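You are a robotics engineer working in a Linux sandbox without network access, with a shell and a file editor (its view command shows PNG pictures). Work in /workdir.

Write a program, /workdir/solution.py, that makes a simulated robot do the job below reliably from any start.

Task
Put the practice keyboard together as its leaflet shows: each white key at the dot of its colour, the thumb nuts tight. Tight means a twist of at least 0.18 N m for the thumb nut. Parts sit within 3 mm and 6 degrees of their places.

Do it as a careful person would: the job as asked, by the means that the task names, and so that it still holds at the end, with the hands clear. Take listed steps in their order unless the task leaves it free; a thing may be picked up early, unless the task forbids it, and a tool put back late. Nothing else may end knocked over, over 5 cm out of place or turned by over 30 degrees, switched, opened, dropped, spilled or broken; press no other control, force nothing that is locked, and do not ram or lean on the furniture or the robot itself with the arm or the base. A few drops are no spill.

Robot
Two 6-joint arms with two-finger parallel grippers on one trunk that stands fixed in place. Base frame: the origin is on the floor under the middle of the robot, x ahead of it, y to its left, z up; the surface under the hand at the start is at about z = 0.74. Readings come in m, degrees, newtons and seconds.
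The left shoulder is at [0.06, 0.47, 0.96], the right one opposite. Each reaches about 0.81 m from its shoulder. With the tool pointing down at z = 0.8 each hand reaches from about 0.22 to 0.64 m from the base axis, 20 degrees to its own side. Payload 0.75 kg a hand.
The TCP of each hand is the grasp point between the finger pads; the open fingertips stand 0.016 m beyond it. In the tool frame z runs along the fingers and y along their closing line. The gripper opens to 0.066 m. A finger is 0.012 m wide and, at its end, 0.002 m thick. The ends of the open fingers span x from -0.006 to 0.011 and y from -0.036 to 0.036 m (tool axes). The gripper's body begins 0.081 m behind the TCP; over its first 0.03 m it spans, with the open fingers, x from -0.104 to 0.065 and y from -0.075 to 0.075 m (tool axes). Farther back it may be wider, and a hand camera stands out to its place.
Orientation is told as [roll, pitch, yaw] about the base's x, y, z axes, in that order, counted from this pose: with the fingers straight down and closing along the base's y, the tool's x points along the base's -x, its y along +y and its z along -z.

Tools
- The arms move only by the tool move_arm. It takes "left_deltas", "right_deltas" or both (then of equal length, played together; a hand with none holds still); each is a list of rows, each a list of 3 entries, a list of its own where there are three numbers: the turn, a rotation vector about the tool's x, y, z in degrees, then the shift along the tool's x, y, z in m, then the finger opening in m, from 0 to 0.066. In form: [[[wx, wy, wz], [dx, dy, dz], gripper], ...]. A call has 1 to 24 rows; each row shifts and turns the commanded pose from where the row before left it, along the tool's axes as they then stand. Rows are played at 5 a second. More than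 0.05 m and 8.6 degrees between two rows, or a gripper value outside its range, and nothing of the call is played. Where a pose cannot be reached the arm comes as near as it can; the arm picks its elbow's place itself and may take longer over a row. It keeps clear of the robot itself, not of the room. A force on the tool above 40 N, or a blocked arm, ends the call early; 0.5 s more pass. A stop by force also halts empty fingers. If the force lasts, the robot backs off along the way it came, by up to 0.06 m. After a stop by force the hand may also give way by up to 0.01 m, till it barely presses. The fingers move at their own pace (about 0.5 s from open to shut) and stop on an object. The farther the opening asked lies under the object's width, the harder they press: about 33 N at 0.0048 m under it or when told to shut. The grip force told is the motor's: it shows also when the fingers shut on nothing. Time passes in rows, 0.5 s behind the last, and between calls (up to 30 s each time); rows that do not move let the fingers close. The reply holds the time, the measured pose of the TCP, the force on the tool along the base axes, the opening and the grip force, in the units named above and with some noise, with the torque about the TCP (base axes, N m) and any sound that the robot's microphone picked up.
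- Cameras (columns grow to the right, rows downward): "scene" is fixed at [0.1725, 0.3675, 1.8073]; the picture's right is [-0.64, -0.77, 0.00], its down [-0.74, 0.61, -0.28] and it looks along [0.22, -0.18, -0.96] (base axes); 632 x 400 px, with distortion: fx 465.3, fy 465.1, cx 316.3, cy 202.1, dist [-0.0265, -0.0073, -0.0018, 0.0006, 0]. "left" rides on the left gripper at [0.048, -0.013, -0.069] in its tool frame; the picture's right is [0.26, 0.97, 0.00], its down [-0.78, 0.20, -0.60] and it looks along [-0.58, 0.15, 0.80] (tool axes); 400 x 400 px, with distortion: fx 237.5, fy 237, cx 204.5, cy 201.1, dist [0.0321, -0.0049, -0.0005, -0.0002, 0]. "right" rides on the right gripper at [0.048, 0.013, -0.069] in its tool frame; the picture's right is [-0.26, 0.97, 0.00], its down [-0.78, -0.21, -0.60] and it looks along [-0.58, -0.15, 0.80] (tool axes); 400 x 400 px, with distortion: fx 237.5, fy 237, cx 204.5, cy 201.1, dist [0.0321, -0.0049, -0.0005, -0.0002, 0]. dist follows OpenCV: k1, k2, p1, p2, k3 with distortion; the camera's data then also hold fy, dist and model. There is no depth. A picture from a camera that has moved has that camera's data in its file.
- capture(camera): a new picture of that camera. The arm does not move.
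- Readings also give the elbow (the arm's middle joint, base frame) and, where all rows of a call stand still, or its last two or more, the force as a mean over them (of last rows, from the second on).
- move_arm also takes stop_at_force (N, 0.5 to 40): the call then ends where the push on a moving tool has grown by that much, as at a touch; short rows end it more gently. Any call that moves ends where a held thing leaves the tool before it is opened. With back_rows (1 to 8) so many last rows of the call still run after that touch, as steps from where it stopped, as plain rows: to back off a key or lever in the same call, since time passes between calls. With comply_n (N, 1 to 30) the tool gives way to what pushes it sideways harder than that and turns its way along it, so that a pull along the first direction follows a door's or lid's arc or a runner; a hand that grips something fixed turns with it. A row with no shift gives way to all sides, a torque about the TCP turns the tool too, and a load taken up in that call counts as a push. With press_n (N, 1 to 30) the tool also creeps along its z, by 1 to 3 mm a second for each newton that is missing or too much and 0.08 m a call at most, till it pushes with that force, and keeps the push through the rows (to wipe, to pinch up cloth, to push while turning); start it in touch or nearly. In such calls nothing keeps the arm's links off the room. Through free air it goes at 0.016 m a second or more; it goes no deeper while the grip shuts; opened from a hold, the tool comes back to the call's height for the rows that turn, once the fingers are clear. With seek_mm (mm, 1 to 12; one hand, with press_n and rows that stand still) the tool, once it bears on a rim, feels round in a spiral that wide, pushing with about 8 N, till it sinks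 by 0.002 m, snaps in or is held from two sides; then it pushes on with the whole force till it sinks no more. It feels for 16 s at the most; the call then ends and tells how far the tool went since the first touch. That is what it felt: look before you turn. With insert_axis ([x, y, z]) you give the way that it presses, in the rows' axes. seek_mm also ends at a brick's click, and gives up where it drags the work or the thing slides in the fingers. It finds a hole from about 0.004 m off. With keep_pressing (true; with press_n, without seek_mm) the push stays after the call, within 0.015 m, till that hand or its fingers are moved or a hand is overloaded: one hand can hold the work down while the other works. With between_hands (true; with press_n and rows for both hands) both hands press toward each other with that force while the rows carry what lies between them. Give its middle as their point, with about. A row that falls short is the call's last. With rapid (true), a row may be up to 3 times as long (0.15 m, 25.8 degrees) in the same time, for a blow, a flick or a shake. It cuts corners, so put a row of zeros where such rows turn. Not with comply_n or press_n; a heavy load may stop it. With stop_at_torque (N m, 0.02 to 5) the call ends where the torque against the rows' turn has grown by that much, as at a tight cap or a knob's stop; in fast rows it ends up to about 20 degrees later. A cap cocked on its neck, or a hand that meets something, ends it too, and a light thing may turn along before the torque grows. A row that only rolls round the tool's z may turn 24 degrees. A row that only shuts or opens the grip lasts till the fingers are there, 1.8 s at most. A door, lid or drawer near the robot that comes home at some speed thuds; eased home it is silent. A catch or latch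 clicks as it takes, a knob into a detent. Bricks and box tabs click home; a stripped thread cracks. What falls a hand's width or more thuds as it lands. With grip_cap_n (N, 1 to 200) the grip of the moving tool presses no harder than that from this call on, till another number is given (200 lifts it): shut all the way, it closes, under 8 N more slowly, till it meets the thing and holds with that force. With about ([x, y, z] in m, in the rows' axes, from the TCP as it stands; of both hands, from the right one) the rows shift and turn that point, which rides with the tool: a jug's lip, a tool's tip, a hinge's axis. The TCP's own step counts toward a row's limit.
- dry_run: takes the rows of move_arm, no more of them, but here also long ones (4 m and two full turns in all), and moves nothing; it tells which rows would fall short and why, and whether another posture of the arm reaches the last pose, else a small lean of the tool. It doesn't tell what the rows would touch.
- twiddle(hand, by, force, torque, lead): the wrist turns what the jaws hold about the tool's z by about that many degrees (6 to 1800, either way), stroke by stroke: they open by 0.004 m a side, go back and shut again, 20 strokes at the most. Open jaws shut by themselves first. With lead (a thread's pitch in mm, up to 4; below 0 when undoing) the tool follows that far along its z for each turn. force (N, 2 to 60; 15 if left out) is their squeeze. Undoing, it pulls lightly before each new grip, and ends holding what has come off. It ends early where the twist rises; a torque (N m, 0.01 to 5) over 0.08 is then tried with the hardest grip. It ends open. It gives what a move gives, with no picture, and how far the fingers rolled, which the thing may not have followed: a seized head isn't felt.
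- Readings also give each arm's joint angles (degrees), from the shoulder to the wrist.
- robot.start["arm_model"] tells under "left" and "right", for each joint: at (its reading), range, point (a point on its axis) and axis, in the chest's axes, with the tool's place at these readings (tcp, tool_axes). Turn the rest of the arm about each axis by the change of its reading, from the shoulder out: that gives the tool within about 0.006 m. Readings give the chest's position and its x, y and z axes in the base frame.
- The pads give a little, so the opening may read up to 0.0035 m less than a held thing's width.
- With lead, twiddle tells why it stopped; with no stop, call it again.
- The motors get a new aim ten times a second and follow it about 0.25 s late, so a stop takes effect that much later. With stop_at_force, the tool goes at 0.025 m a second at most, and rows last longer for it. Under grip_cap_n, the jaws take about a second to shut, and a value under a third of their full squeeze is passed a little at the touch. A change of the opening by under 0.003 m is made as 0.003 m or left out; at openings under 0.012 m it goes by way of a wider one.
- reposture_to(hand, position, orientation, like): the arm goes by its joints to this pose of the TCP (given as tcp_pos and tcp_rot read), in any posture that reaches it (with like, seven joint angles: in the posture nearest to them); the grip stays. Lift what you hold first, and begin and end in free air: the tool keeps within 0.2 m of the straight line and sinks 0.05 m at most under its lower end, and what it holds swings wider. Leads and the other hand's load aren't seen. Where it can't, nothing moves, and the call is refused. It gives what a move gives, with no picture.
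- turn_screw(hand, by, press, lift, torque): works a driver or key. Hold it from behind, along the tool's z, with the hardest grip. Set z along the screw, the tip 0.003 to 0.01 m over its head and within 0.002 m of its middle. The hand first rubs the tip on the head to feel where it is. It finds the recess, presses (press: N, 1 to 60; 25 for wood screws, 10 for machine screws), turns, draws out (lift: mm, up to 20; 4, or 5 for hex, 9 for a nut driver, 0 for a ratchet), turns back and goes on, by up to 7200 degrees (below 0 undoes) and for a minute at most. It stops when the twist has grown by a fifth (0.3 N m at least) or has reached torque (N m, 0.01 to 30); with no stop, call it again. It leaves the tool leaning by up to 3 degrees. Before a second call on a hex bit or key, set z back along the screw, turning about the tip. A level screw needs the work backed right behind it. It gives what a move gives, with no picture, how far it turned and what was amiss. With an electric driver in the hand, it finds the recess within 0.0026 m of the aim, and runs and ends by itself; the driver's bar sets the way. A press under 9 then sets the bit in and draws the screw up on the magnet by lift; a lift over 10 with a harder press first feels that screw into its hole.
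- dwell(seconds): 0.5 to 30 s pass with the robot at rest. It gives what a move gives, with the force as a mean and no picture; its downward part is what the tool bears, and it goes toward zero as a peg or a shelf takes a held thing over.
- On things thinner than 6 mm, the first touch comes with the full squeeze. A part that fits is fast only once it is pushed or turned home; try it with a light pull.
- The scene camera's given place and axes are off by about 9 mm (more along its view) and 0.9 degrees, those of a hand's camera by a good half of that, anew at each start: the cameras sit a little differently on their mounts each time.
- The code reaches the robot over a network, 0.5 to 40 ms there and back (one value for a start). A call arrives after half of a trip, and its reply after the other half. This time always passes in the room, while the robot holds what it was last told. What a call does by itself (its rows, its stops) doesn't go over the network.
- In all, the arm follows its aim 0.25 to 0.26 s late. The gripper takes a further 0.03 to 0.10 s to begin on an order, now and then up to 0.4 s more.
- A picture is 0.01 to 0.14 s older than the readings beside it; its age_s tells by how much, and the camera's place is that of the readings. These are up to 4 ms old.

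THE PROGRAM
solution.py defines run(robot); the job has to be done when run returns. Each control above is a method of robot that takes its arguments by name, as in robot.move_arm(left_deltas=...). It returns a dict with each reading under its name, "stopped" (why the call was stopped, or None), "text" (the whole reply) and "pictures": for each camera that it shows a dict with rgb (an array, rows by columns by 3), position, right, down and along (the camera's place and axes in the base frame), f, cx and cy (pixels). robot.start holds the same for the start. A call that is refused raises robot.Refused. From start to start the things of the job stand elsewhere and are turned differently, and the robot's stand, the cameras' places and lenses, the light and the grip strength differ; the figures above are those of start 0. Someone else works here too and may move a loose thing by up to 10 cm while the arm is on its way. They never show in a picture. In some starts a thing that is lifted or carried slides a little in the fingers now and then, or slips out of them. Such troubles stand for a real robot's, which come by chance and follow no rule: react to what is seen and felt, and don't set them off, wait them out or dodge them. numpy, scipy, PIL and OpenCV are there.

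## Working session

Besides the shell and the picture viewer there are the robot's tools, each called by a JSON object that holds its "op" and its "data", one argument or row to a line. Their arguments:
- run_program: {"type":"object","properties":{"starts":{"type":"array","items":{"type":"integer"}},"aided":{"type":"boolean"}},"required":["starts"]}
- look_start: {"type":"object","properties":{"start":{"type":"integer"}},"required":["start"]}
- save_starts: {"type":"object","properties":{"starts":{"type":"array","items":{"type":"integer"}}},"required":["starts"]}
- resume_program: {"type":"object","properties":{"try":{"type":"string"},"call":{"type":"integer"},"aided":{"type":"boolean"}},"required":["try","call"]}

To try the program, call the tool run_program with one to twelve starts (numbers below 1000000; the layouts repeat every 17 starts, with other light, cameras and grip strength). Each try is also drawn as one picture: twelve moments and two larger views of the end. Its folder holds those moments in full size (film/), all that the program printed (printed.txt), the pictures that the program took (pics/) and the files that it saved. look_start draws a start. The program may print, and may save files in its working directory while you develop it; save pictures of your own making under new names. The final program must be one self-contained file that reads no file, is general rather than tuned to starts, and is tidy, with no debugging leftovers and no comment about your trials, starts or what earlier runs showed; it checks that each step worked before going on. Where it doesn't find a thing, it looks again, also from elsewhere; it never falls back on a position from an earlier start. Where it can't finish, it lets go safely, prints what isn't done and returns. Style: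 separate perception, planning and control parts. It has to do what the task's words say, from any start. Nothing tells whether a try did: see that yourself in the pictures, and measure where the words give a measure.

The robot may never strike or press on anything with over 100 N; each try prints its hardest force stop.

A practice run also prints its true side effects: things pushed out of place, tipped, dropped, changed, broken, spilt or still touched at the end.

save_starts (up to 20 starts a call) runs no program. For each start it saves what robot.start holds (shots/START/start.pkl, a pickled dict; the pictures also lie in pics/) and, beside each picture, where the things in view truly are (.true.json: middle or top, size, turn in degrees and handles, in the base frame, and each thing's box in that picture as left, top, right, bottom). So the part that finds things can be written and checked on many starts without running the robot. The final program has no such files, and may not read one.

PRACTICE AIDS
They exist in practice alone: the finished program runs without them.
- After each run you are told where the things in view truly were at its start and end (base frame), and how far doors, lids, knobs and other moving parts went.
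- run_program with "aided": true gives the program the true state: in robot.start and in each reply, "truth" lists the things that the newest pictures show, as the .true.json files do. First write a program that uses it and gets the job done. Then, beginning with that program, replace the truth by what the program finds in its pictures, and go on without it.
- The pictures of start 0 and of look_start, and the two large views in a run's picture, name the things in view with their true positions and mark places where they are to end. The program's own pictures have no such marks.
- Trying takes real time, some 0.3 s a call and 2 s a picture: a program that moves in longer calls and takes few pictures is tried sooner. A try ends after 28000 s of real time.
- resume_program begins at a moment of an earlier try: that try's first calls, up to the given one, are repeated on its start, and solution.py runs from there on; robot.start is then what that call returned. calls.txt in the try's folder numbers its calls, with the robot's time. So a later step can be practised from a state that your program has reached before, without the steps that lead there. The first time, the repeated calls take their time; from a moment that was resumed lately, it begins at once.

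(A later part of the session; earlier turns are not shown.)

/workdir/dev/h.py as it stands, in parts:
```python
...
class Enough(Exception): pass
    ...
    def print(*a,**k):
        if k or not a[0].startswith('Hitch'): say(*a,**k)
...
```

View /workdir/runs/033_start102/film.png

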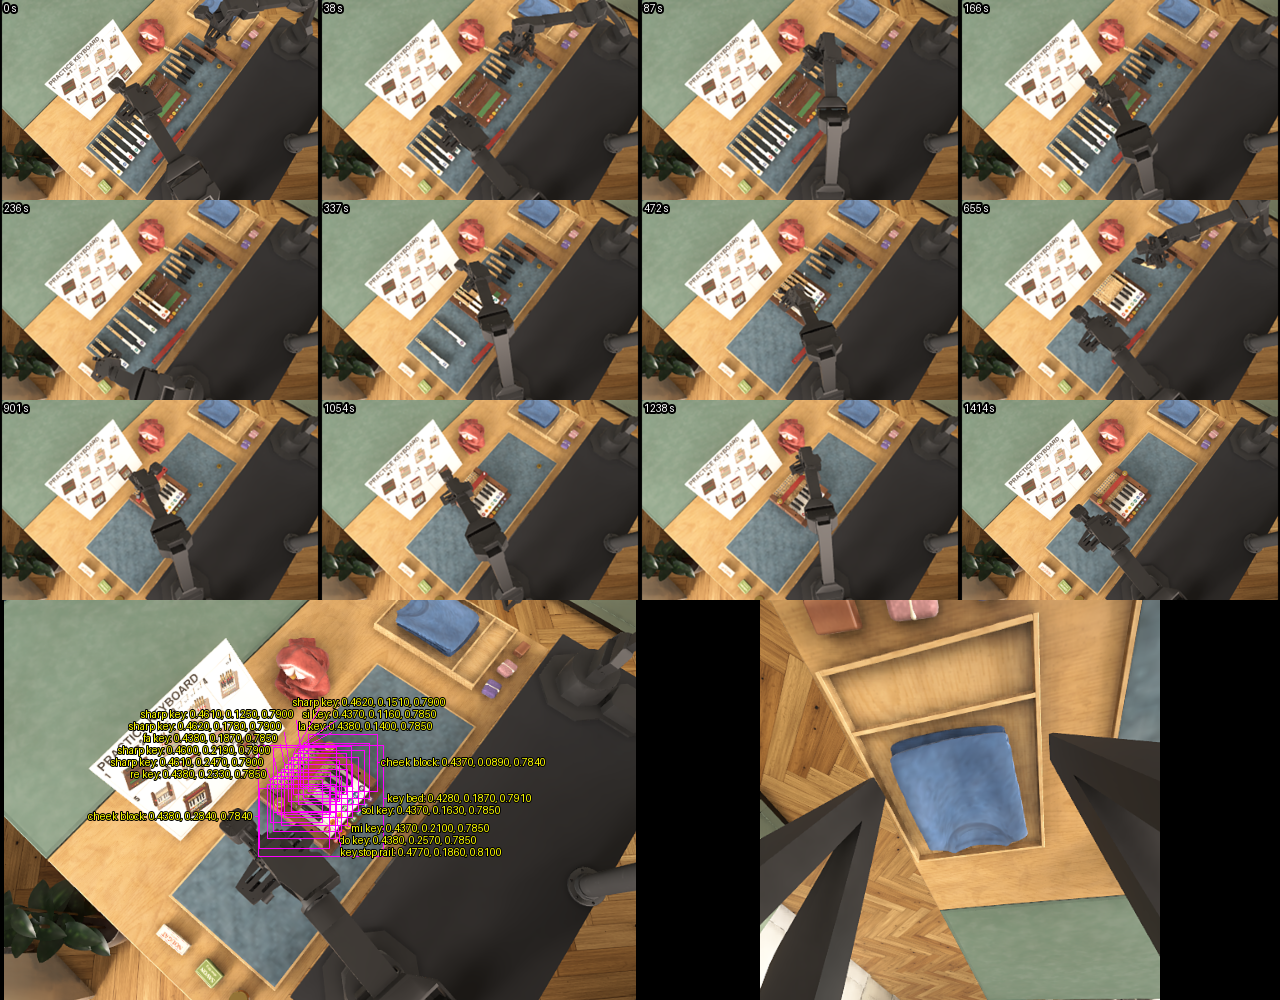

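```bash
cd /workdir && cat src/85_screw.py && grep -n "def best_stroke" -A32 src/55_grasp.py; awk '/STEP nut/{f=1} f' runs/033_start102/trace.txt | grep -v " v[0-9]* load" | cut -c1-170
```

```text
class Screwing:
    """Runs a thumb nut down its stud stroke by stroke, and tightens it."""

    # The twist in N m that has to be read: 0.18 for the nut, and the rest for the wrist's own friction.
    TIGHT = 0.28

    def __init__(self, lookout, nut, step):
        self.lookout, self.bench, self.nut, self.step = lookout, lookout.bench, nut, step
        self.plan = best_stroke(lookout.arms, self.bench, step)
        if not self.plan:
            raise Trouble("no hand can turn the nut")
        self.arm, self.angle = self.plan.arm, self.plan.first
        trace("SCREW", self.arm.side, brief(self.plan.grasp.tool), round(self.plan.first / DEG), round(self.plan.last / DEG))

    @property
    def gap(self):
        """How high the nut was last seen over the rail."""
        return (inverse(self.bench.bed.pose @ self.step.seat) @ self.nut.pose)[2, 3]

    def at(self, angle, lift=0.0):
        return self.bench.bed.pose @ self.step.seat @ shift(z=self.gap + lift) @ turn_z(angle) @ self.plan.grasp.tool

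    def turn(self, by, gripping=True):
        """Takes the hand round the stud, clockwise. Returns the twist against it at the end."""
        angles = np.linspace(self.angle, self.angle - by, int(abs(by) / (8.1 * DEG)) + 2)[1:]
        self.angle -= by
        if not self.arm.steer([self.at(angle, -0.7 * gripping) for angle in angles], gripping):
            raise Trouble("the hand does not get round the nut")
        trace("  turn", round(by / DEG), round(self.arm.twist, 2), self.arm.reply[self.arm.side + "_wrist_torque"], round(self.arm.width, 1), self.arm.miss(self.at(self.angle)).round(1))
        return self.arm.twist / -self.plan.grasp.tool[2, 2]

    def stroke(self, feeling):
        """Grips the nut, turns it, and goes back. Returns the greatest twist that was read.

        Pads that slip round a tight nut catch on its ribs, so a feeling stroke ends in short steps from one rib to the next.
        """
        arm, width, steps = self.arm, self.plan.grasp.width, [4.3 * DEG] * 7 * feeling
        arm.opening = 0
        twists = [self.turn(step) for step in [self.angle - self.plan.last - sum(steps)] + steps]
        if abs(arm.width - width) > 5:
            raise Trouble("the fingers have lost the nut")
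        arm.opening = width + 14
        self.turn(self.angle - self.plan.first, gripping=False)
        return max(twists)

    def tighten(self):
        """Returns once the nut is down and has twice held against enough twist."""
        arm, held, idle = self.arm, 0, 0.0
        arm.opening = self.plan.grasp.width + 14
        self.lookout.send(arm, above(arm.kinematics, self.at(self.angle), 28))
        self.lookout.sight_nut(arm, self.nut)
        mark = self.gap
        while held < 2 or self.gap > 3.5:
            if idle > 3:
                raise Trouble("the nut does not go down tight")
            if not (arm.near(self.at(self.angle), 1.8) or arm.settle(self.at(self.angle), 1.8)):
                raise Trouble("the fingers do not get down to the nut")
            twist = self.stroke(feeling=bool(held or idle > 0.9 or self.gap < 1.5))
            held += twist > self.TIGHT
            self.lookout.sight_nut(arm, self.nut)
            idle += (self.plan.first - self.plan.last) / (2 * np.pi)
            if self.gap < mark - THREAD_PITCH / 3:
                mark, idle = self.gap, 0.0
            trace("stroke", round(twist, 2), "gap", round(self.gap, 2))
        arm.lift(40)
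253:def best_stroke(arms, bench, step):
254-    return cheapest(stroke for arm in arms for grasp in grasps("nut", 0) for stroke in strokes(arm, bench, step, grasp))
534 923s STEP nut nut left True False 1.0 (-3.0 0.0 18.5 | 180.0 0.0 -0.0)
537 933s v212 part nut 0.64
540 937s gripped 24.6 [ 0.2 -0.4  1.4] 21.2
541 937s load nut 0.87 (1.7 -0.1 -1.8 | -0.0 -0.3 -0.0) 24.6
543 939s load nut 0.89 (0.1 -0.1 -0.3 | 0.0 -0.5 -0.0) 24.400000000000002
546 950s load nut 0.8 (-0.0 0.0 0.0 | -0.0 0.1 -0.0) 24.400000000000002
546 950s v216 bed 0.83 all 0.81 717 load 0.68 [ 0.4  0.6  0.6  0.2 -0.2 -0.1]
548 952s load nut 0.8 (-0.0 0.0 0.1 | -0.0 0.6 0.0) 24.400000000000002
548 952s v218 bed 0.71 all 0.78 564 load 0.76 [-0.1 -0.3  0.3 -0.1 -0.3 -0.3]
548 952s   holes [[-0.1, 0.3, 6.4]] [2.3, -0.9, 3.5]
549 956s     step [-0.4 -0.2 -0. ] 1.0 [1.7, -0.8, 2.9]
550 956s load nut 0.79 (0.9 -0.1 -1.3 | 0.0 -5.0 -0.0) 24.400000000000002
550 956s v220 bed 0.73 all 0.76 520 load 0.73 [-0.1 -0.3  0.7 -0.  -0.3 -0. ]
550 956s   holes [[-0.2, 0.3, -6.3]] [1.7, -0.8, 2.9]
552 957s load nut 0.81 (-0.2 -0.0 0.1 | -0.0 -0.7 -0.0) 24.400000000000002
552 957s v222 bed 0.72 all 0.76 531 load 0.76 [-0.  -0.2  0.4 -0.1 -0.3 -0.2]
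552 957s   holes [[-0.6, 0.4, -9.5]] [9.2, -3.2, -2.0]
556 963s STATE tighten nut real 1730 cpu 114 rss 209
556 963s SCREW left (-3.0 0.0 18.5 | 180.0 0.0 -0.0) 528 344
559 971s v223 nut 0.83 all 0.72 (50.6 98.0 74.2 | -0.0 -0.0 -0.0)
562 980s   turn 184 0.04 [0.08, -0.2, 0.05] 24.6 [ 0.5 -0.5  0.6]
564 986s   turn -184 0.02 [-0.04, -0.03, 0.02] 39.6 [-0.9 -0.4 -1.3]
565 986s v224 nut 0.85 all 0.69 (50.7 98.0 73.1 | 0.0 0.0 -0.0)
565 986s stroke 0.04 gap 4.63
568 994s   turn 184 0.02 [0.13, -0.13, 0.03] 24.6 [-1.   0.   1.1]
570 1000s   turn -184 0.03 [-0.05, -0.02, 0.03] 39.6 [-2.4  0.5 -1.9]
571 1000s v225 nut 0.81 all 0.70 (50.7 98.1 72.7 | 0.0 -0.0 -0.0)
571 1000s stroke 0.02 gap 4.23
575 1008s   turn 184 0.06 [0.09, -0.14, 0.07] 24.9 [ 0.2 -0.1  1.7]
577 1015s   turn -184 -0.0 [-0.11, -0.2, 0.01] 39.8 [-2.  -0.1 -1.3]
578 1015s v226 nut 0.82 all 0.69 (50.7 97.9 71.9 | 0.0 0.0 -0.0)
578 1015s stroke 0.06 gap 3.39
581 1022s   turn 184 0.0 [0.28, 0.17, -0.01] 25.1 [-0.8  0.   0.9]
583 1028s   turn -184 -0.07 [0.06, 0.12, -0.08] 40.0 [-0.7  0.3 -0.4]
584 1028s v227 nut 0.83 all 0.70 (50.6 97.9 71.9 | 0.0 -0.0 0.0)
584 1028s stroke 0.0 gap 3.44
586 1035s   turn 184 -0.0 [0.16, -0.23, 0.01] 25.1 [ 0.3 -0.6  0.4]
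588 1042s   turn -184 -0.05 [0.11, 0.15, -0.06] 40.0 [-0.5 -0.1 -0.3]
589 1042s v228 nut 0.85 all 0.71 (50.7 97.9 71.3 | 0.0 -0.0 -0.0)
589 1042s stroke -0.0 gap 2.77
591 1048s   turn 184 0.03 [0.19, -0.22, 0.04] 24.9 [ 0.  -0.2 -0.7]
593 1055s   turn -184 -0.05 [0.11, 0.18, -0.06] 39.8 [0.1 0.2 0.1]
594 1055s v229 nut 0.84 all 0.70 (50.7 98.0 70.5 | 0.0 -0.0 0.0)
594 1055s stroke 0.03 gap 2.02
596 1061s   turn 184 0.05 [-0.05, -0.26, 0.07] 24.6 [-0.5 -0.2  0.3]
598 1068s   turn -184 -0.03 [0.03, 0.05, -0.03] 39.6 [ 0.3 -0.6  0.4]
599 1068s v230 nut 0.85 all 0.71 (50.7 98.0 70.1 | 0.0 0.0 -0.0)
599 1068s stroke 0.05 gap 1.6
601 1074s   turn 184 0.06 [0.1, -0.1, 0.06] 24.4 [-1.   0.1  0.1]
603 1081s   turn -184 -0.05 [-0.04, -0.03, -0.05] 39.6 [-0.6  0.2 -0.4]
604 1081s v231 nut 0.82 all 0.70 (50.7 97.9 69.8 | 0.0 -0.0 -0.0)
604 1081s stroke 0.06 gap 1.27
605 1086s   turn 154 0.04 [0.18, 0.19, 0.03] 24.6 [-0.1 -0.   0.3]
606 1087s   turn 4 0.05 [-0.23, -0.18, 0.06] 24.6 [-0.1  0.   0.3]
607 1088s   turn 4 0.06 [0.11, -0.08, 0.06] 24.6 [-0.2 -0.   0.2]
608 1089s   turn 4 0.03 [0.16, 0.07, 0.02] 24.6 [-0.1 -0.1  0.3]
609 1090s   turn 4 0.06 [0.12, 0.07, 0.05] 24.6 [-0.1 -0.1  0.4]
610 1091s   turn 4 -0.0 [0.25, 0.02, -0.01] 24.6 [-0.  -0.1  0.5]
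611 1092s   turn 4 0.04 [-0.21, -0.11, 0.05] 24.6 [ 0.  -0.1  0.4]
612 1093s   turn 4 0.02 [0.32, 0.17, 0.01] 24.6 [ 0.  -0.1  0.4]
614 1099s   turn -184 0.01 [-0.05, -0.01, 0.01] 39.6 [-0.4  0.2 -1.6]
615 1099s v232 nut 0.83 all 0.68 (50.7 98.0 69.4 | 0.0 -0.0 -0.0)
615 1099s stroke 0.06 gap 0.87
617 1106s   turn 154 0.04 [-0.12, -0.24, 0.06] 24.6 [-0.3  0.1  0.7]
618 1107s   turn 4 0.05 [-0.11, -0.19, 0.06] 24.6 [-0.3  0.2  0.8]
619 1108s   turn 4 0.06 [0.12, 0.22, 0.05] 24.6 [-0.3  0.1  0.7]
620 1109s   turn 4 0.06 [0.12, 0.26, 0.04] 24.6 [-0.5 -0.2  0.7]
621 1110s   turn 4 0.08 [0.13, 0.27, 0.06] 24.6 [-0.5 -0.2  0.7]
622 1110s   turn 4 0.08 [0.03, -0.22, 0.09] 24.6 [-0.4 -0.2  0.7]
623 1112s   turn 4 0.01 [-0.02, -0.28, 0.03] 24.6 [-0.3  0.1  0.9]
624 1112s   turn 4 0.14 [0.14, 0.26, 0.12] 24.6 [-0.4  0.1  0.7]
626 1119s   turn -184 -0.04 [0.14, 0.16, -0.05] 39.6 [-0.7  0.4 -0.4]
627 1119s v233 nut 0.81 all 0.69 (50.7 97.8 69.1 | 0.0 -0.0 -0.0)
627 1119s stroke 0.14 gap 0.59
628 1124s   turn 154 0.05 [0.17, 0.26, 0.03] 24.6 [0.2 0.  0.3]
629 1125s   turn 4 0.07 [-0.16, -0.08, 0.08] 24.6 [0.2 0.1 0.5]
630 1126s   turn 4 0.02 [0.26, 0.28, 0.0] 24.6 [ 0.1 -0.2  0.3]
631 1127s   turn 4 0.03 [0.21, 0.19, 0.02] 24.6 [ 0.1 -0.1  0.4]
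632 1128s   turn 4 0.1 [-0.14, -0.2, 0.11] 24.6 [ 0.1 -0.1  0.4]
633 1129s   turn 4 0.05 [0.05, -0.13, 0.06] 24.6 [-0.1 -0.2  0.5]
634 1130s   turn 4 0.08 [0.18, 0.27, 0.06] 24.6 [-0.  -0.2  0.6]
635 1131s   turn 4 0.02 [0.0, -0.27, 0.04] 24.6 [-0.  -0.3  0.5]
637 1137s   turn -184 0.04 [-0.1, -0.14, 0.05] 39.6 [-0.6 -0.4 -0.5]
638 1137s v234 nut 0.80 all 0.70 (50.7 97.9 68.6 | 0.0 -0.0 0.0)
638 1137s stroke 0.1 gap 0.13
639 1143s   turn 154 0.14 [0.18, 0.17, 0.13] 24.6 [-0.6 -0.1 -0.5]
640 1144s   turn 4 0.24 [0.2, 0.2, 0.23] 24.6 [-0.6  0.1 -0.2]
641 1144s   turn 4 0.23 [-0.01, -0.26, 0.25] 24.6 [-0.5  0.  -0.1]
642 1146s   turn 4 0.38 [0.14, 0.24, 0.36] 24.6 [-0.5  0.1  0. ]
643 1146s   turn 4 0.28 [0.05, 0.21, 0.27] 24.9 [-0.8  0.1  0.1]
644 1147s   turn 4 0.23 [0.06, -0.22, 0.24] 25.1 [-0.2  0.1  0.2]
645 1148s   turn 4 0.21 [0.1, 0.21, 0.2] 25.1 [-0.2  0.1  0.6]
646 1149s   turn 4 0.15 [-0.08, -0.21, 0.16] 25.1 [-0.5  0.2  0.7]
648 1156s   turn -184 -0.01 [-0.07, -0.09, 0.0] 40.0 [-0.5  0.5 -0.9]
649 1156s v235 nut 0.78 all 0.69 (50.7 97.9 68.1 | 0.0 0.0 -0.0)
649 1156s stroke 0.38 gap -0.38
650 1161s   turn 154 0.14 [0.08, 0.2, 0.13] 25.1 [-0.5 -0.2  0.4]
651 1162s   turn 4 0.07 [-0.05, -0.22, 0.08] 24.9 [0.5 0.1 0.6]
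652 1163s   turn 4 0.15 [0.17, 0.15, 0.14] 24.6 [ 0.3 -0.   0.6]
653 1164s   turn 4 0.26 [0.14, 0.19, 0.25] 24.6 [0.5 0.1 0.6]
654 1165s   turn 4 0.29 [-0.08, -0.18, 0.3] 24.9 [ 0.3 -0.1  0.6]
655 1166s   turn 4 0.24 [0.1, 0.22, 0.23] 25.1 [-0.2  0.1  0.5]
656 1167s   turn 4 0.19 [0.11, 0.05, 0.19] 25.1 [0.3 0.  0.4]
657 1168s   turn 4 0.17 [-0.02, -0.04, 0.17] 25.1 [ 0.2 -0.1  0.6]
659 1174s   turn -184 0.0 [0.0, 0.04, 0.0] 40.0 [-1.1  0.9 -2. ]
660 1174s v236 nut 0.77 all 0.68 (50.6 98.1 68.2 | -0.0 0.0 0.0)
660 1174s stroke 0.29 gap -0.34
661 1176s STATE fit nut real 2382 cpu 122 rss 209
661 1176s STEP nut nut left True False 3.5 (-7.6 0.0 15.2 | 180.0 -35.0 -0.0)
663 1182s v237 part nut 0.82
667 1188s gripped 25.1 [-0.1 -1.1 -1.1] 20.9
668 1188s load nut 0.82 (-0.0 0.0 -0.3 | 0.0 0.8 0.1) 25.1
670 1190s load nut 0.85 (-0.5 0.2 0.6 | -0.1 1.8 -0.1) 25.1
672 1193s load nut 0.85 (-0.6 0.0 1.2 | 0.1 3.2 0.1) 25.1
672 1193s v241 bed 0.56 all 0.79 494 load 0.66 [-0.  -0.2  1.  -0.1 -0.2 -0.1]
674 1195s load nut 0.84 (-0.8 0.4 1.1 | -0.1 2.3 -0.1) 25.1
674 1195s v243 bed 0.50 all 0.77 503 load 0.65 [ 0.1 -0.3  1.  -0.1 -0.3 -0.1]
674 1195s   holes [[-1.1, 0.2, 2.8]] [-8.0, 7.0, 1.2]
675 1199s     step [ 0.1  1.5 -3.4] 1.0 [-1.1, -0.3, 5.6]
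676 1202s     step [ 0.4  0.7 -0.9] 1.7 [1.8, -2.5, -0.7]
677 1202s load nut 0.87 (-0.1 0.1 -0.5 | -0.0 1.5 -0.1) 25.1
677 1202s v245 bed 0.51 all 0.77 494 load 0.70 [-0.3 -0.1  1.3 -0.1 -0.3 -0.2]
677 1202s   holes [[-0.1, -0.5, -5.5]] [1.8, -2.5, -0.7]
679 1204s load nut 0.85 (-0.2 0.0 0.1 | 0.0 1.0 0.0) 25.1
679 1204s v247 bed 0.53 all 0.78 480 load 0.72 [-0.2 -0.3  1.4 -0.2 -0.2 -0.2]
679 1204s   holes [[-0.2, -0.9, -9.6]] [-7.8, 6.7, 1.1]
683 1209s STATE tighten nut real 2453 cpu 123 rss 209
683 1209s SCREW left (-3.0 0.0 18.5 | 180.0 0.0 -0.0) 512 328
686 1216s v248 nut 0.83 all 0.73 (50.8 -97.9 76.4 | -0.0 0.0 -0.0)
689 1225s   turn 184 0.07 [-0.22, -0.25, 0.09] 24.9 [-1.4  0.1  3.1]
691 1231s   turn -184 -0.04 [-0.08, -0.12, -0.03] 39.8 [-1.  -0.2 -1.5]
692 1231s v249 nut 0.83 all 0.72 (50.9 -97.7 76.9 | -0.0 0.0 -0.0)
692 1231s stroke 0.07 gap 8.4
695 1239s   turn 184 0.04 [-0.22, -0.21, 0.05] 24.4 [-0.9 -0.4  1.5]
697 1245s   turn -184 -0.01 [0.06, 0.05, -0.01] 39.6 [ 0.1 -0.4  2. ]
698 1245s v250 nut 0.83 all 0.71 (50.9 -97.7 76.6 | -0.0 -0.0 -0.0)
698 1245s stroke 0.04 gap 8.09
699 1251s   turn 154 0.04 [-0.06, 0.16, 0.03] 24.4 [-2.3 -0.3  1.7]
700 1252s   turn 4 0.03 [-0.26, -0.29, 0.05] 24.4 [-2.  -0.3  1.6]
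701 1253s   turn 4 0.04 [-0.02, 0.06, 0.04] 24.4 [-0.9 -0.1  1.7]
702 1254s   turn 4 0.07 [-0.03, 0.02, 0.07] 24.4 [-0.8 -0.   1.7]
703 1255s   turn 4 0.04 [-0.15, -0.24, 0.06] 24.4 [-0.7  0.   1.6]
704 1256s   turn 4 0.06 [0.03, 0.22, 0.05] 24.4 [-0.6  0.1  1.7]
705 1256s   turn 4 0.06 [-0.13, -0.15, 0.07] 24.4 [-0.3  0.1  1.5]
706 1257s   turn 4 0.06 [-0.35, -0.07, 0.07] 24.6 [-0.2 -0.5 -0.1]
708 1264s   turn -184 -0.01 [0.03, 0.04, -0.01] 39.6 [ 0.7 -0.4  0.1]
709 1264s v251 nut 0.84 all 0.71 (50.8 -97.8 75.9 | -0.0 -0.0 -0.0)
709 1264s stroke 0.07 gap 7.38
711 1270s   turn 184 -0.01 [-0.18, -0.18, 0.0] 24.4 [-1.3 -0.1  0.9]
713 1277s   turn -184 -0.0 [0.12, 0.08, -0.01] 39.6 [ 0.5 -1.  -1.5]
714 1277s v252 nut 0.81 all 0.71 (50.8 -97.7 75.3 | 0.0 -0.0 -0.0)
714 1277s stroke -0.01 gap 6.84
717 1284s   turn 184 0.01 [0.02, 0.03, 0.01] 24.4 [-1.  -0.3  1.3]
719 1291s   turn -184 -0.04 [-0.04, -0.06, -0.04] 39.6 [-0.4  0.1 -1.6]
720 1291s v253 nut 0.80 all 0.73 (50.8 -97.7 74.7 | 0.0 -0.0 -0.0)
720 1291s stroke 0.01 gap 6.21
723 1298s   turn 184 0.07 [-0.27, -0.23, 0.09] 24.6 [-2.1  0.3  1.8]
725 1305s   turn -184 -0.05 [0.15, 0.1, -0.06] 39.6 [ 0.3 -0.4  1.6]
726 1305s v254 nut 0.84 all 0.73 (50.8 -97.7 74.3 | -0.0 -0.0 0.0)
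726 1305s stroke 0.07 gap 5.79
728 1311s   turn 184 0.05 [-0.05, 0.24, 0.04] 24.6 [-1.2  0.1  1.9]
730 1318s   turn -184 -0.03 [0.1, 0.02, -0.03] 39.6 [ 1.  -1.5  2.7]
731 1318s v255 nut 0.83 all 0.71 (50.8 -97.7 73.9 | -0.0 -0.0 -0.0)
731 1318s stroke 0.05 gap 5.41
736 1328s   turn 184 0.02 [0.09, 0.0, 0.02] 24.4 [-2.1  0.4  2.9]
738 1334s   turn -184 -0.0 [-0.1, -0.19, 0.01] 39.6 [-0.  -0.4  1.3]
739 1334s v256 nut 0.84 all 0.72 (50.9 -97.7 73.1 | 0.0 -0.0 -0.0)
739 1334s stroke 0.02 gap 4.63
741 1341s   turn 184 0.06 [0.16, 0.2, 0.05] 24.6 [-1.1  0.   0.9]
743 1347s   turn -184 -0.02 [0.13, 0.03, -0.02] 39.6 [-0.2 -0.   0.4]
744 1347s v257 nut 0.84 all 0.74 (50.8 -97.7 72.9 | 0.0 -0.0 0.0)
744 1347s stroke 0.06 gap 4.4
746 1354s   turn 184 0.04 [-0.25, -0.23, 0.06] 24.6 [-1.2 -0.2  0.6]
748 1360s   turn -184 -0.05 [-0.1, -0.17, -0.04] 39.6 [ 0.3 -0.4  2.5]
749 1360s v258 nut 0.83 all 0.70 (50.8 -97.7 72.1 | -0.0 -0.0 0.0)
749 1360s stroke 0.04 gap 3.56
751 1366s   turn 184 0.03 [0.07, 0.06, 0.03] 24.6 [-1.4  0.   1.8]
753 1373s   turn -184 0.01 [0.06, 0.06, 0.01] 39.6 [-0.3 -0.2 -0.6]
754 1373s v259 nut 0.80 all 0.72 (50.8 -97.7 71.8 | 0.0 -0.0 -0.0)
754 1373s stroke 0.03 gap 3.28
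756 1380s   turn 184 0.36 [0.07, -0.01, 0.36] 24.6 [-1.1 -0.2 -0. ]
758 1386s   turn -184 -0.06 [0.15, 0.1, -0.07] 39.6 [ 0.3  0.  -0.3]
759 1386s v260 nut 0.79 all 0.71 (50.8 -97.7 71.5 | 0.0 -0.0 -0.0)
759 1386s stroke 0.36 gap 2.96
760 1391s   turn 154 0.29 [0.12, 0.12, 0.28] 24.6 [-0.6  0.1 -0.1]
761 1392s   turn 4 0.2 [-0.06, -0.12, 0.21] 24.9 [ 0.  -0.3  0.7]
762 1393s   turn 4 0.25 [0.05, 0.11, 0.24] 25.1 [-0.2 -0.4  0.9]
763 1394s   turn 4 0.23 [0.02, -0.1, 0.23] 25.1 [-0.3 -0.3  0.9]
764 1395s   turn 4 0.15 [-0.22, -0.09, 0.16] 25.1 [ 0.2 -0.5  0.8]
765 1396s   turn 4 0.1 [0.2, 0.12, 0.09] 24.9 [-0.3 -0.4  0.8]
766 1397s   turn 4 0.15 [0.05, 0.03, 0.15] 24.6 [-0.4 -0.7  0.8]
767 1398s   turn 4 0.28 [-0.11, -0.19, 0.29] 24.6 [-0.1 -0.7  0.9]
769 1405s   turn -184 -0.05 [0.09, -0.01, -0.05] 39.6 [0.2 0.2 0.6]
770 1405s v261 nut 0.80 all 0.68 (50.8 -97.6 71.1 | -0.0 0.0 -0.0)
770 1405s stroke 0.29 gap 2.56
773 1409s v262 check_bed True (423.3 185.1 749.3 | 0.0 -0.0 -0.6)
773 1409s astray? do 0.69 0.2
773 1409s astray? re 0.73 0.3
773 1409s astray? mi 0.73 0.7
773 1409s astray? fa 0.74 0.5
773 1409s astray? sol 0.71 0.4
773 1409s astray? la 0.7 0.4
773 1409s astray? si 0.71 0.5
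773 1409s astray? sharp 0.73 0.2
773 1409s astray? sharp 0.74 1.1
773 1409s astray? sharp 0.71 0.7
773 1409s astray? sharp 0.72 0.6
773 1409s astray? sharp 0.72 0.6
773 1409s astray? cheek 0.83 0.7
773 1409s astray? rail 0.66 0.5
774 1414s END real 2964 cpu 131
```

```bash
cd /workdir && for s in 102 104 105 108 110 111 115 116 117 120; do echo "== $s"; awk '/STEP nut/{f=1} f' runs/033_start$s/trace.txt | python3 -c "
import sys,re
o=''
for l in sys.stdin:
    w=l.split()
    if w[2]=='gripped': o+=' F'+w[-1]
    elif w[2]=='SCREW': o+='\n  '+w[0]+' '+w[3]+' lean'+w[9]+' '+w[-2]+'..'+w[-1]+':'
    elif w[2]=='stroke': o+=' %s@%.1f'%(w[3].replace('0.','.'),float(w[5]))
    elif w[2]=='HITCH': o+=' H(%s)'%w[0]
    elif len(w)>3 and w[3]=='nut' and w[2][0]=='v' and float(w[4])<0.7: o+=' [%s %s]'%(w[2],w[4])
print(o)
"; done
```

```text
== 102
 F21.2
  556 left lean0.0 528..344: .04@4.6 .02@4.2 .06@3.4 .0@3.4 -.0@2.8 .03@2.0 .05@1.6 .06@1.3 .06@0.9 .14@0.6 .1@0.1 .38@-0.4 .29@-0.3 F20.9
  683 left lean0.0 512..328: .07@8.4 .04@8.1 .07@7.4 -.01@6.8 .01@6.2 .07@5.8 .05@5.4 .02@4.6 .06@4.4 .04@3.6 .03@3.3 .36@3.0 .29@2.6
== 104
 F33.1 F32.6
  712 left lean18.0 224..72: .04@6.4 .01@6.1 .01@5.5 .01@5.0 .02@4.7 .01@4.2 .03@3.8 .05@3.3 -.01@2.9 -.03@2.4 .01@2.0 -.07@1.7 .05@1.4 .11@0.9 .42@0.9 .39@0.9 F32.8
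  808 right lean30.0 240..192: .04@7.4 -.03@7.3 .05@7.0 .04@6.8 .05@6.8 .04@6.6 -.02@6.5 -.02@6.3 [v295 0.69] -.04@6.1 -.01@6.0 .03@5.9 .05@5.9 -.0@5.7 .05@5.6 [v301 0.67] .0@5.4 -.01@5.2 .03@5.1 .02@5.0 .01@4.8 .03@4.7 .08@4.4 .0@4.3 .03@4.2 -.04@3.9 -.03@3.9 .03@3.8 .02@3.6 .04@3.5 -.08@3.3 [v316 0.69] .02@3.2 .05@3.0 -.05@2.9 .0@2.8 .02@2.7 -.02@2.5 .0@2.4 .01@2.4 .06@2.1 -.06@1.9 -.05@2.0 .03@1.8 .03@1.8 .03@1.8 -.06@1.5 .19@1.6 .33@1.5 .51@1.4
== 105
 F32.2
  582 left lean30.0 216..64: -.01@6.8 .02@6.3 -.03@5.8 .03@5.4 .0@5.0 .07@4.6 .03@4.1 -.06@3.7 -.03@3.3 .06@2.9 -.11@2.5 -.08@2.1 -.06@1.8 -.03@1.3 .47@1.3 .45@1.3 F33.1
  680 right lean0.0 232..48: .01@6.3 .06@5.9 .03@5.4 .01@4.7 .03@4.7 .07@4.3 .07@3.8 .0@3.0 .02@2.6 .01@2.1 .06@2.0 .47@1.7 .45@1.3
== 108
 F33.0
  570 left lean0.0 312..128: .05@5.7 .03@5.1 .06@4.5 .05@4.1 .1@3.5 .05@3.1 .05@2.6 .04@2.0 .04@1.6 .06@1.2 .09@0.8 .45@0.4 H(651)
  662 left lean0.0 312..128: H(675)
  686 left lean0.0 312..128: H(691)
  702 left lean0.0 312..128: .42@0.5 .49@0.3 F33.0
  752 right lean30.0 296..152: [v271 0.68] .05@6.8 [v272 0.69] .0@6.2 [v273 0.65] -.05@6.0 [v274 0.68] -.1@5.5 [v275 0.65] -.08@5.1 -.06@4.7 .04@4.3 [v278 0.69] -.01@4.0 .11@3.6 -.02@3.2 [v281 0.67] .01@2.8 [v282 0.67] .04@2.4 [v283 0.69] -.05@2.1 [v284 0.66] -.04@1.8 [v285 0.67] .12@1.4 [v286 0.66] .44@1.4 [v287 0.65] .54@1.5
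== 110
 F31.7 F32.3
  598 left lean0.0 512..328: .05@6.0 .04@5.5 .02@5.0 .06@4.3 .08@4.2 .02@3.7 .04@2.9 .04@2.2 .07@2.0 .01@1.7 .08@1.0 .37@0.8 .4@1.1 F31.7
  709 right lean18.0 312..136: .06@6.8 .09@6.3 .03@5.8 .05@5.3 .05@4.7 .02@4.2 -.03@3.8 .05@3.3 -.03@2.9 .04@2.4 -.0@1.7 .04@1.6 .37@1.5 .44@1.4
== 111
 F19.7
  700 left lean0.0 512..328: .05@6.5 .04@6.3 .03@5.6 .06@5.2 .02@4.7 .01@3.8 .06@3.6 .02@2.9 .02@2.5 .06@2.1 .05@2.2 .32@1.2 .26@1.1 .27@1.0 .31@1.3 F19.9 H(821) F19.7
  863 right lean0.0 232..48: .01@5.8 .03@5.6 .06@4.9 .09@4.2 .02@3.9 .05@3.8 .05@3.4 .05@2.6 -.0@2.3 .01@2.1 .03@1.9 .3@1.1 .33@1.1
== 115
 F33.0
  768 left lean0.0 312..128: .04@6.6 .06@6.2 .07@5.3 .07@4.6 .07@4.3 .04@3.9 .08@3.3 .03@2.8 .04@2.4 .06@1.9 .04@1.5 .15@1.4 .39@1.3 .36@1.1 F33.1
  895 right lean30.0 272..168: [v317 0.60] -.05@6.7 [v318 0.59] H(905)
  911 right lean30.0 272..168: [v321 0.61] -.09@6.2 [v322 0.60] H(921)
  926 right lean30.0 272..168: [v325 0.62] .08@5.6 [v326 0.57] H(936)
  941 right lean30.0 272..168: [v329 0.56] H(948)
== 116
 F33.0 F32.7
  619 left lean18.0 232..56: .03@5.9 [v241 0.27] H(630)
  642 left lean18.0 224..56: .02@5.0 .16@4.4 .11@4.0 .03@3.5 .11@3.1 .11@2.5 .17@2.2 .17@2.0 .15@1.6 .05@1.1 .53@0.7 .44@0.6 F33.2
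  722 right lean30.0 280..152: [v271 0.59] H(728)
  734 right lean30.0 288..152: [v274 0.58] H(741)
  747 right lean30.0 288..144: [v277 0.59] H(755)
  760 right lean30.0 288..144: [v280 0.56] H(767)
== 117
 F33.2
  604 left lean0.0 320..136: .03@5.0 .05@4.9 .06@4.4 .06@3.5 .06@3.3 .03@3.1 .07@2.3 .01@1.9 .06@1.0 .1@0.9 .09@0.4 .42@0.1 .4@0.2 F33.1
  728 left lean30.0 200..72: .01@6.8 -.03@6.5 -.1@6.1 .05@5.7 .03@5.4 -.02@5.0 .01@4.8 -.03@4.3 -.04@4.0 -.03@3.5 -.01@3.1 -.05@2.7 -.06@2.6 -.14@2.0 .07@1.6 -.08@1.6 .41@1.3 .35@1.1
== 120
 F23.4
  613 left lean0.0 312..128: .04@5.5 .1@5.2 .08@4.3 .06@4.2 .07@3.9 .08@3.2 .06@2.7 .07@2.3 .03@1.6 .06@1.4 .08@0.6 .34@0.7 .36@0.3 F23.0
  723 right lean30.0 296..168: [v270 0.19] H(732)
  739 left lean30.0 552..432: -.06@6.6 -.07@6.1 -.08@5.8 -.13@5.7 -.09@5.2 -.05@5.0 -.01@4.6 -.1@4.4 -.06@4.3 -.03@3.5 -.05@2.8 -.07@2.7 -.03@2.7 -.05@2.2 -.1@1.6 -.0@1.9 .25@1.8 .1@1.6 .25@1.6 .3@1.4 .23@1.6 .27@1.5 .29@1.6
```

```bash
cd /workdir
cat dev/show.py; python3 dev/show.py 033_start116 3 1.5 241 271 274 && cp pics/a.png pics/b.png && python3 dev/show.py 033_start120 3 1.5 270 271 272
```

```text
# show.py run cols zoom n n n ...   (negative n: no overlay)
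from lib import *
L=logged(sys.argv[1]);N=[int(a) for a in sys.argv[4:]];z=float(sys.argv[3])
sheet([overlay(*revive(L[n]),z,6) if n>0 else cv2.resize(revive(L[-n])[0].rgb,None,fx=z,fy=z,interpolation=cv2.INTER_CUBIC) for n in N],int(sys.argv[2]),'/workdir/pics/a.png',labels=['%d %s'%(abs(n),L[abs(n)]['tag'][:22]) for n in N])
```

View /workdir/pics/b.png

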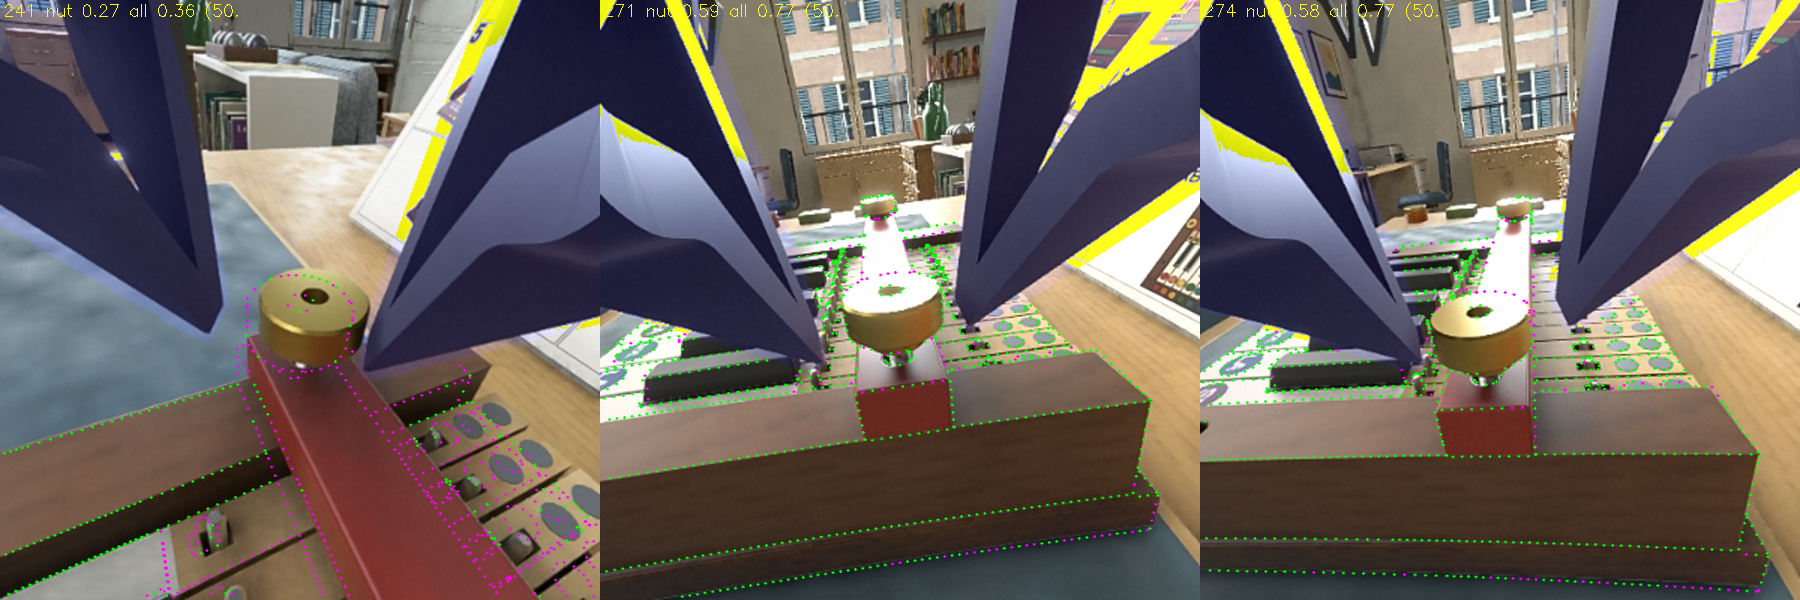

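```bash
cd /workdir && sed -n '/^class Support/,$p' src/40_fit.py; grep -n "def follow_bed" -A28 src/45_find.py; cat src/48_bench.py
```

```text
class Support(collections.namedtuple("Support", "share count crosswise")):
    """The share of a body's visible outline that was found, its number of points, and the share of those across the body."""

    @property
    def rating(self):
        return self.share * self.count / (self.count + 4) * min(1.0, 0.3 + self.crosswise)


def fit_edges(views, bodies, freedoms, others=(), reaches=(8, 3), spacing=5.0):
    """Moves things so that their outlines meet the pictures' edges, and returns each body's Support.

    The `others` only hide what is behind them.
    """
    outlines = []
    for reach in reaches:
        outlines = [Edges(view, list(bodies), list(others), reach, spacing) for view in views]
        outlines = [edges for edges in outlines if len(edges.body)]
        if outlines and freedoms:
            for width in np.geomspace(reach / 2, max(0.6, reach / 8), 5):
                improve(outlines, freedoms, width)
    found = np.vstack([np.zeros((0, 3))] + [np.c_[edges.body, edges.gaps(0.7)[1], edges.crosswise()] for edges in outlines])
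    supports = {}
    for index, body in enumerate(bodies):
        _, belief, crosswise = found[found[:, 0] == index].T
        supports[body] = Support(belief.sum() / max(len(belief), 1), len(belief), (belief @ crosswise + 1.8) / (crosswise.sum() + 3))
    return supports
327:def follow_bed(view, bench):
328-    """Puts the bed, with all that is fitted on it, where a view shows it. Returns whether the view does."""
329-    things, told, found = [bench.bed] + bench.fitted, view.pose, []
330-    for slide in likely_slides(view, things) + [np.eye(4)]:
331-        view.pose = inverse(slide) @ told
332-        found.append((lock(view, things, 10, 4), told @ inverse(view.pose) @ bench.bed.pose))
333-        if found[-1][0] > LOCKED:
334-            break
335-    (share, seen), view.pose = max(found, key=lambda entry: entry[0]), told
336-    if share < 0.6:
337-        return False
338-    slide = shift(*seen[:2, 3], bench.level) @ turn_z(heading(seen)) @ inverse(bench.bed.pose)
339-    for thing in things:
340-        thing.pose = rigid(slide @ thing.pose)
341-    fit_edges([view], things, [slack(view), bench.sliding([], 5)], spacing=7)
342-    return True
343-
344-
345-def misfit(part, seat):
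346-    """How far a part's middle is from where it would be in a seat. The play of a hole along the part counts less."""
347-    middle = shift(*part.shape.middle)
348-    return np.linalg.norm((inverse(seat @ middle) @ part.pose @ middle)[:3, 3] * (0.6, 1, 1))
349-
350-
351-def in_seat(part, seat):
352-    """Whether a part is in a seat, the right way round; a nut only has to be on its thread."""
353-    lifts = np.arange(THREAD_LENGTH + 1) if part.kind == "nut" else [0]
354-    return any(misfit(part, seat @ shift(z=lift) @ turn) < 2.8 and np.abs((seat @ turn - part.pose)[:3, :3]).max() < 0.2
355-               for turn in symmetries(part.name) for lift in lifts)

class Bench:
    """What is known about the things on the table."""

    def __init__(self):
        self.bed, self.loose, self.fitted = None, [], []
        self.mat, self.tight = None, []

    @property
    def level(self):
        """The height of the mat."""
        return self.bed.pose[2, 3] if self.bed else TABLE + MAT_THICKNESS

    @property
    def things(self):
        return [self.bed] * bool(self.bed) + self.fitted + self.loose

    def apart_from(self, *parts):
        return [thing for thing in self.things if thing not in parts]

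    def stand_ins(self):
        """Copies of the fitted parts that can serve as landmarks, and the play that each of them has on its pins."""
        copies = [Part(part.name, part.pose) for part in self.fitted]
        return copies, [resting([copy], 0.7, 0.4, lift=0.3, tilt=0.4) for copy in copies]

    def sliding(self, riders, distance):
        """The freedom of the bed to have slid by about a distance, with what is fitted on it and with these riders."""
        return resting([self.bed] + self.fitted + riders, distance, distance / 3, lift=1e-3, tilt=1e-4)

    def named(self, name):
        return [part for part in self.loose if part.name == name]

    def missing(self):
        names = [step.name for step in STEPS]
        for part in self.fitted + self.loose:
            names.remove(part.name)
        return names

    def admit(self, part):
        """Takes in a part that was found, if one of its name is missing and nothing else is in its place."""
        if part.name in self.missing() and not any(overlap(part, other) for other in self.things):
            self.loose.append(part)

    def take_as_fitted(self, part, step):
        part.pose = self.bed.pose @ step.seat @ shift(z=THREAD_LENGTH * (part.kind == "nut"))
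        self.loose.remove(part)
        self.fitted.append(part)

    def outline_mat(self, views):
        """Finds the mat's four corners."""
        top = TopView(views, self.level, self.things)
        blue = cv2.morphologyEx(np.uint8(top.odds["mat"] > 0.5), cv2.MORPH_OPEN, np.ones((4, 4), np.uint8))
        covered = blue.copy()
        for thing in self.things:
            cells = (apply(thing.pose, thing.shape.corners)[:, 1::-1] - top.CORNER[::-1]) / top.CELL
            cv2.polylines(covered, [cv2.convexHull(np.int32(cells))], True, 1, 12)
        labels = cv2.connectedComponents(covered)[1]
        corner = np.int32((apply(self.bed.pose, self.bed.shape.corners[0])[:2] - top.CORNER) / top.CELL)
        cells = np.argwhere((labels == labels[tuple(corner)]) & (blue > 0))
        cells = cells * top.CELL + top.CORNER if len(cells) > 999 else apply(self.bed.pose, self.bed.shape.corners)[:, :2]
        self.mat = cv2.boxPoints(cv2.minAreaRect(np.float32(cells)))

    def inside_mat(self, points):
        """How far points lie inside the mat's edge."""
        inward = unit(self.mat.mean(0) - (self.mat + np.roll(self.mat, 1, 0)) / 2)
        return (points[..., :2] @ inward.T - (self.mat * inward).sum(1)).min(-1)

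    def floor(self, point):
        """The height of the mat or of the bare table at a point."""
        return self.level - MAT_THICKNESS * (self.inside_mat(point) < -6)

    def on_offer(self, places):
        """How believable it is, from 0 to 1, that a part has its middle at these places."""
        outside = np.maximum(-self.inside_mat(places), 0)
        return np.where((outside < 190) & (places[:, 0] > 190), 1 - outside / 700, 0)
```

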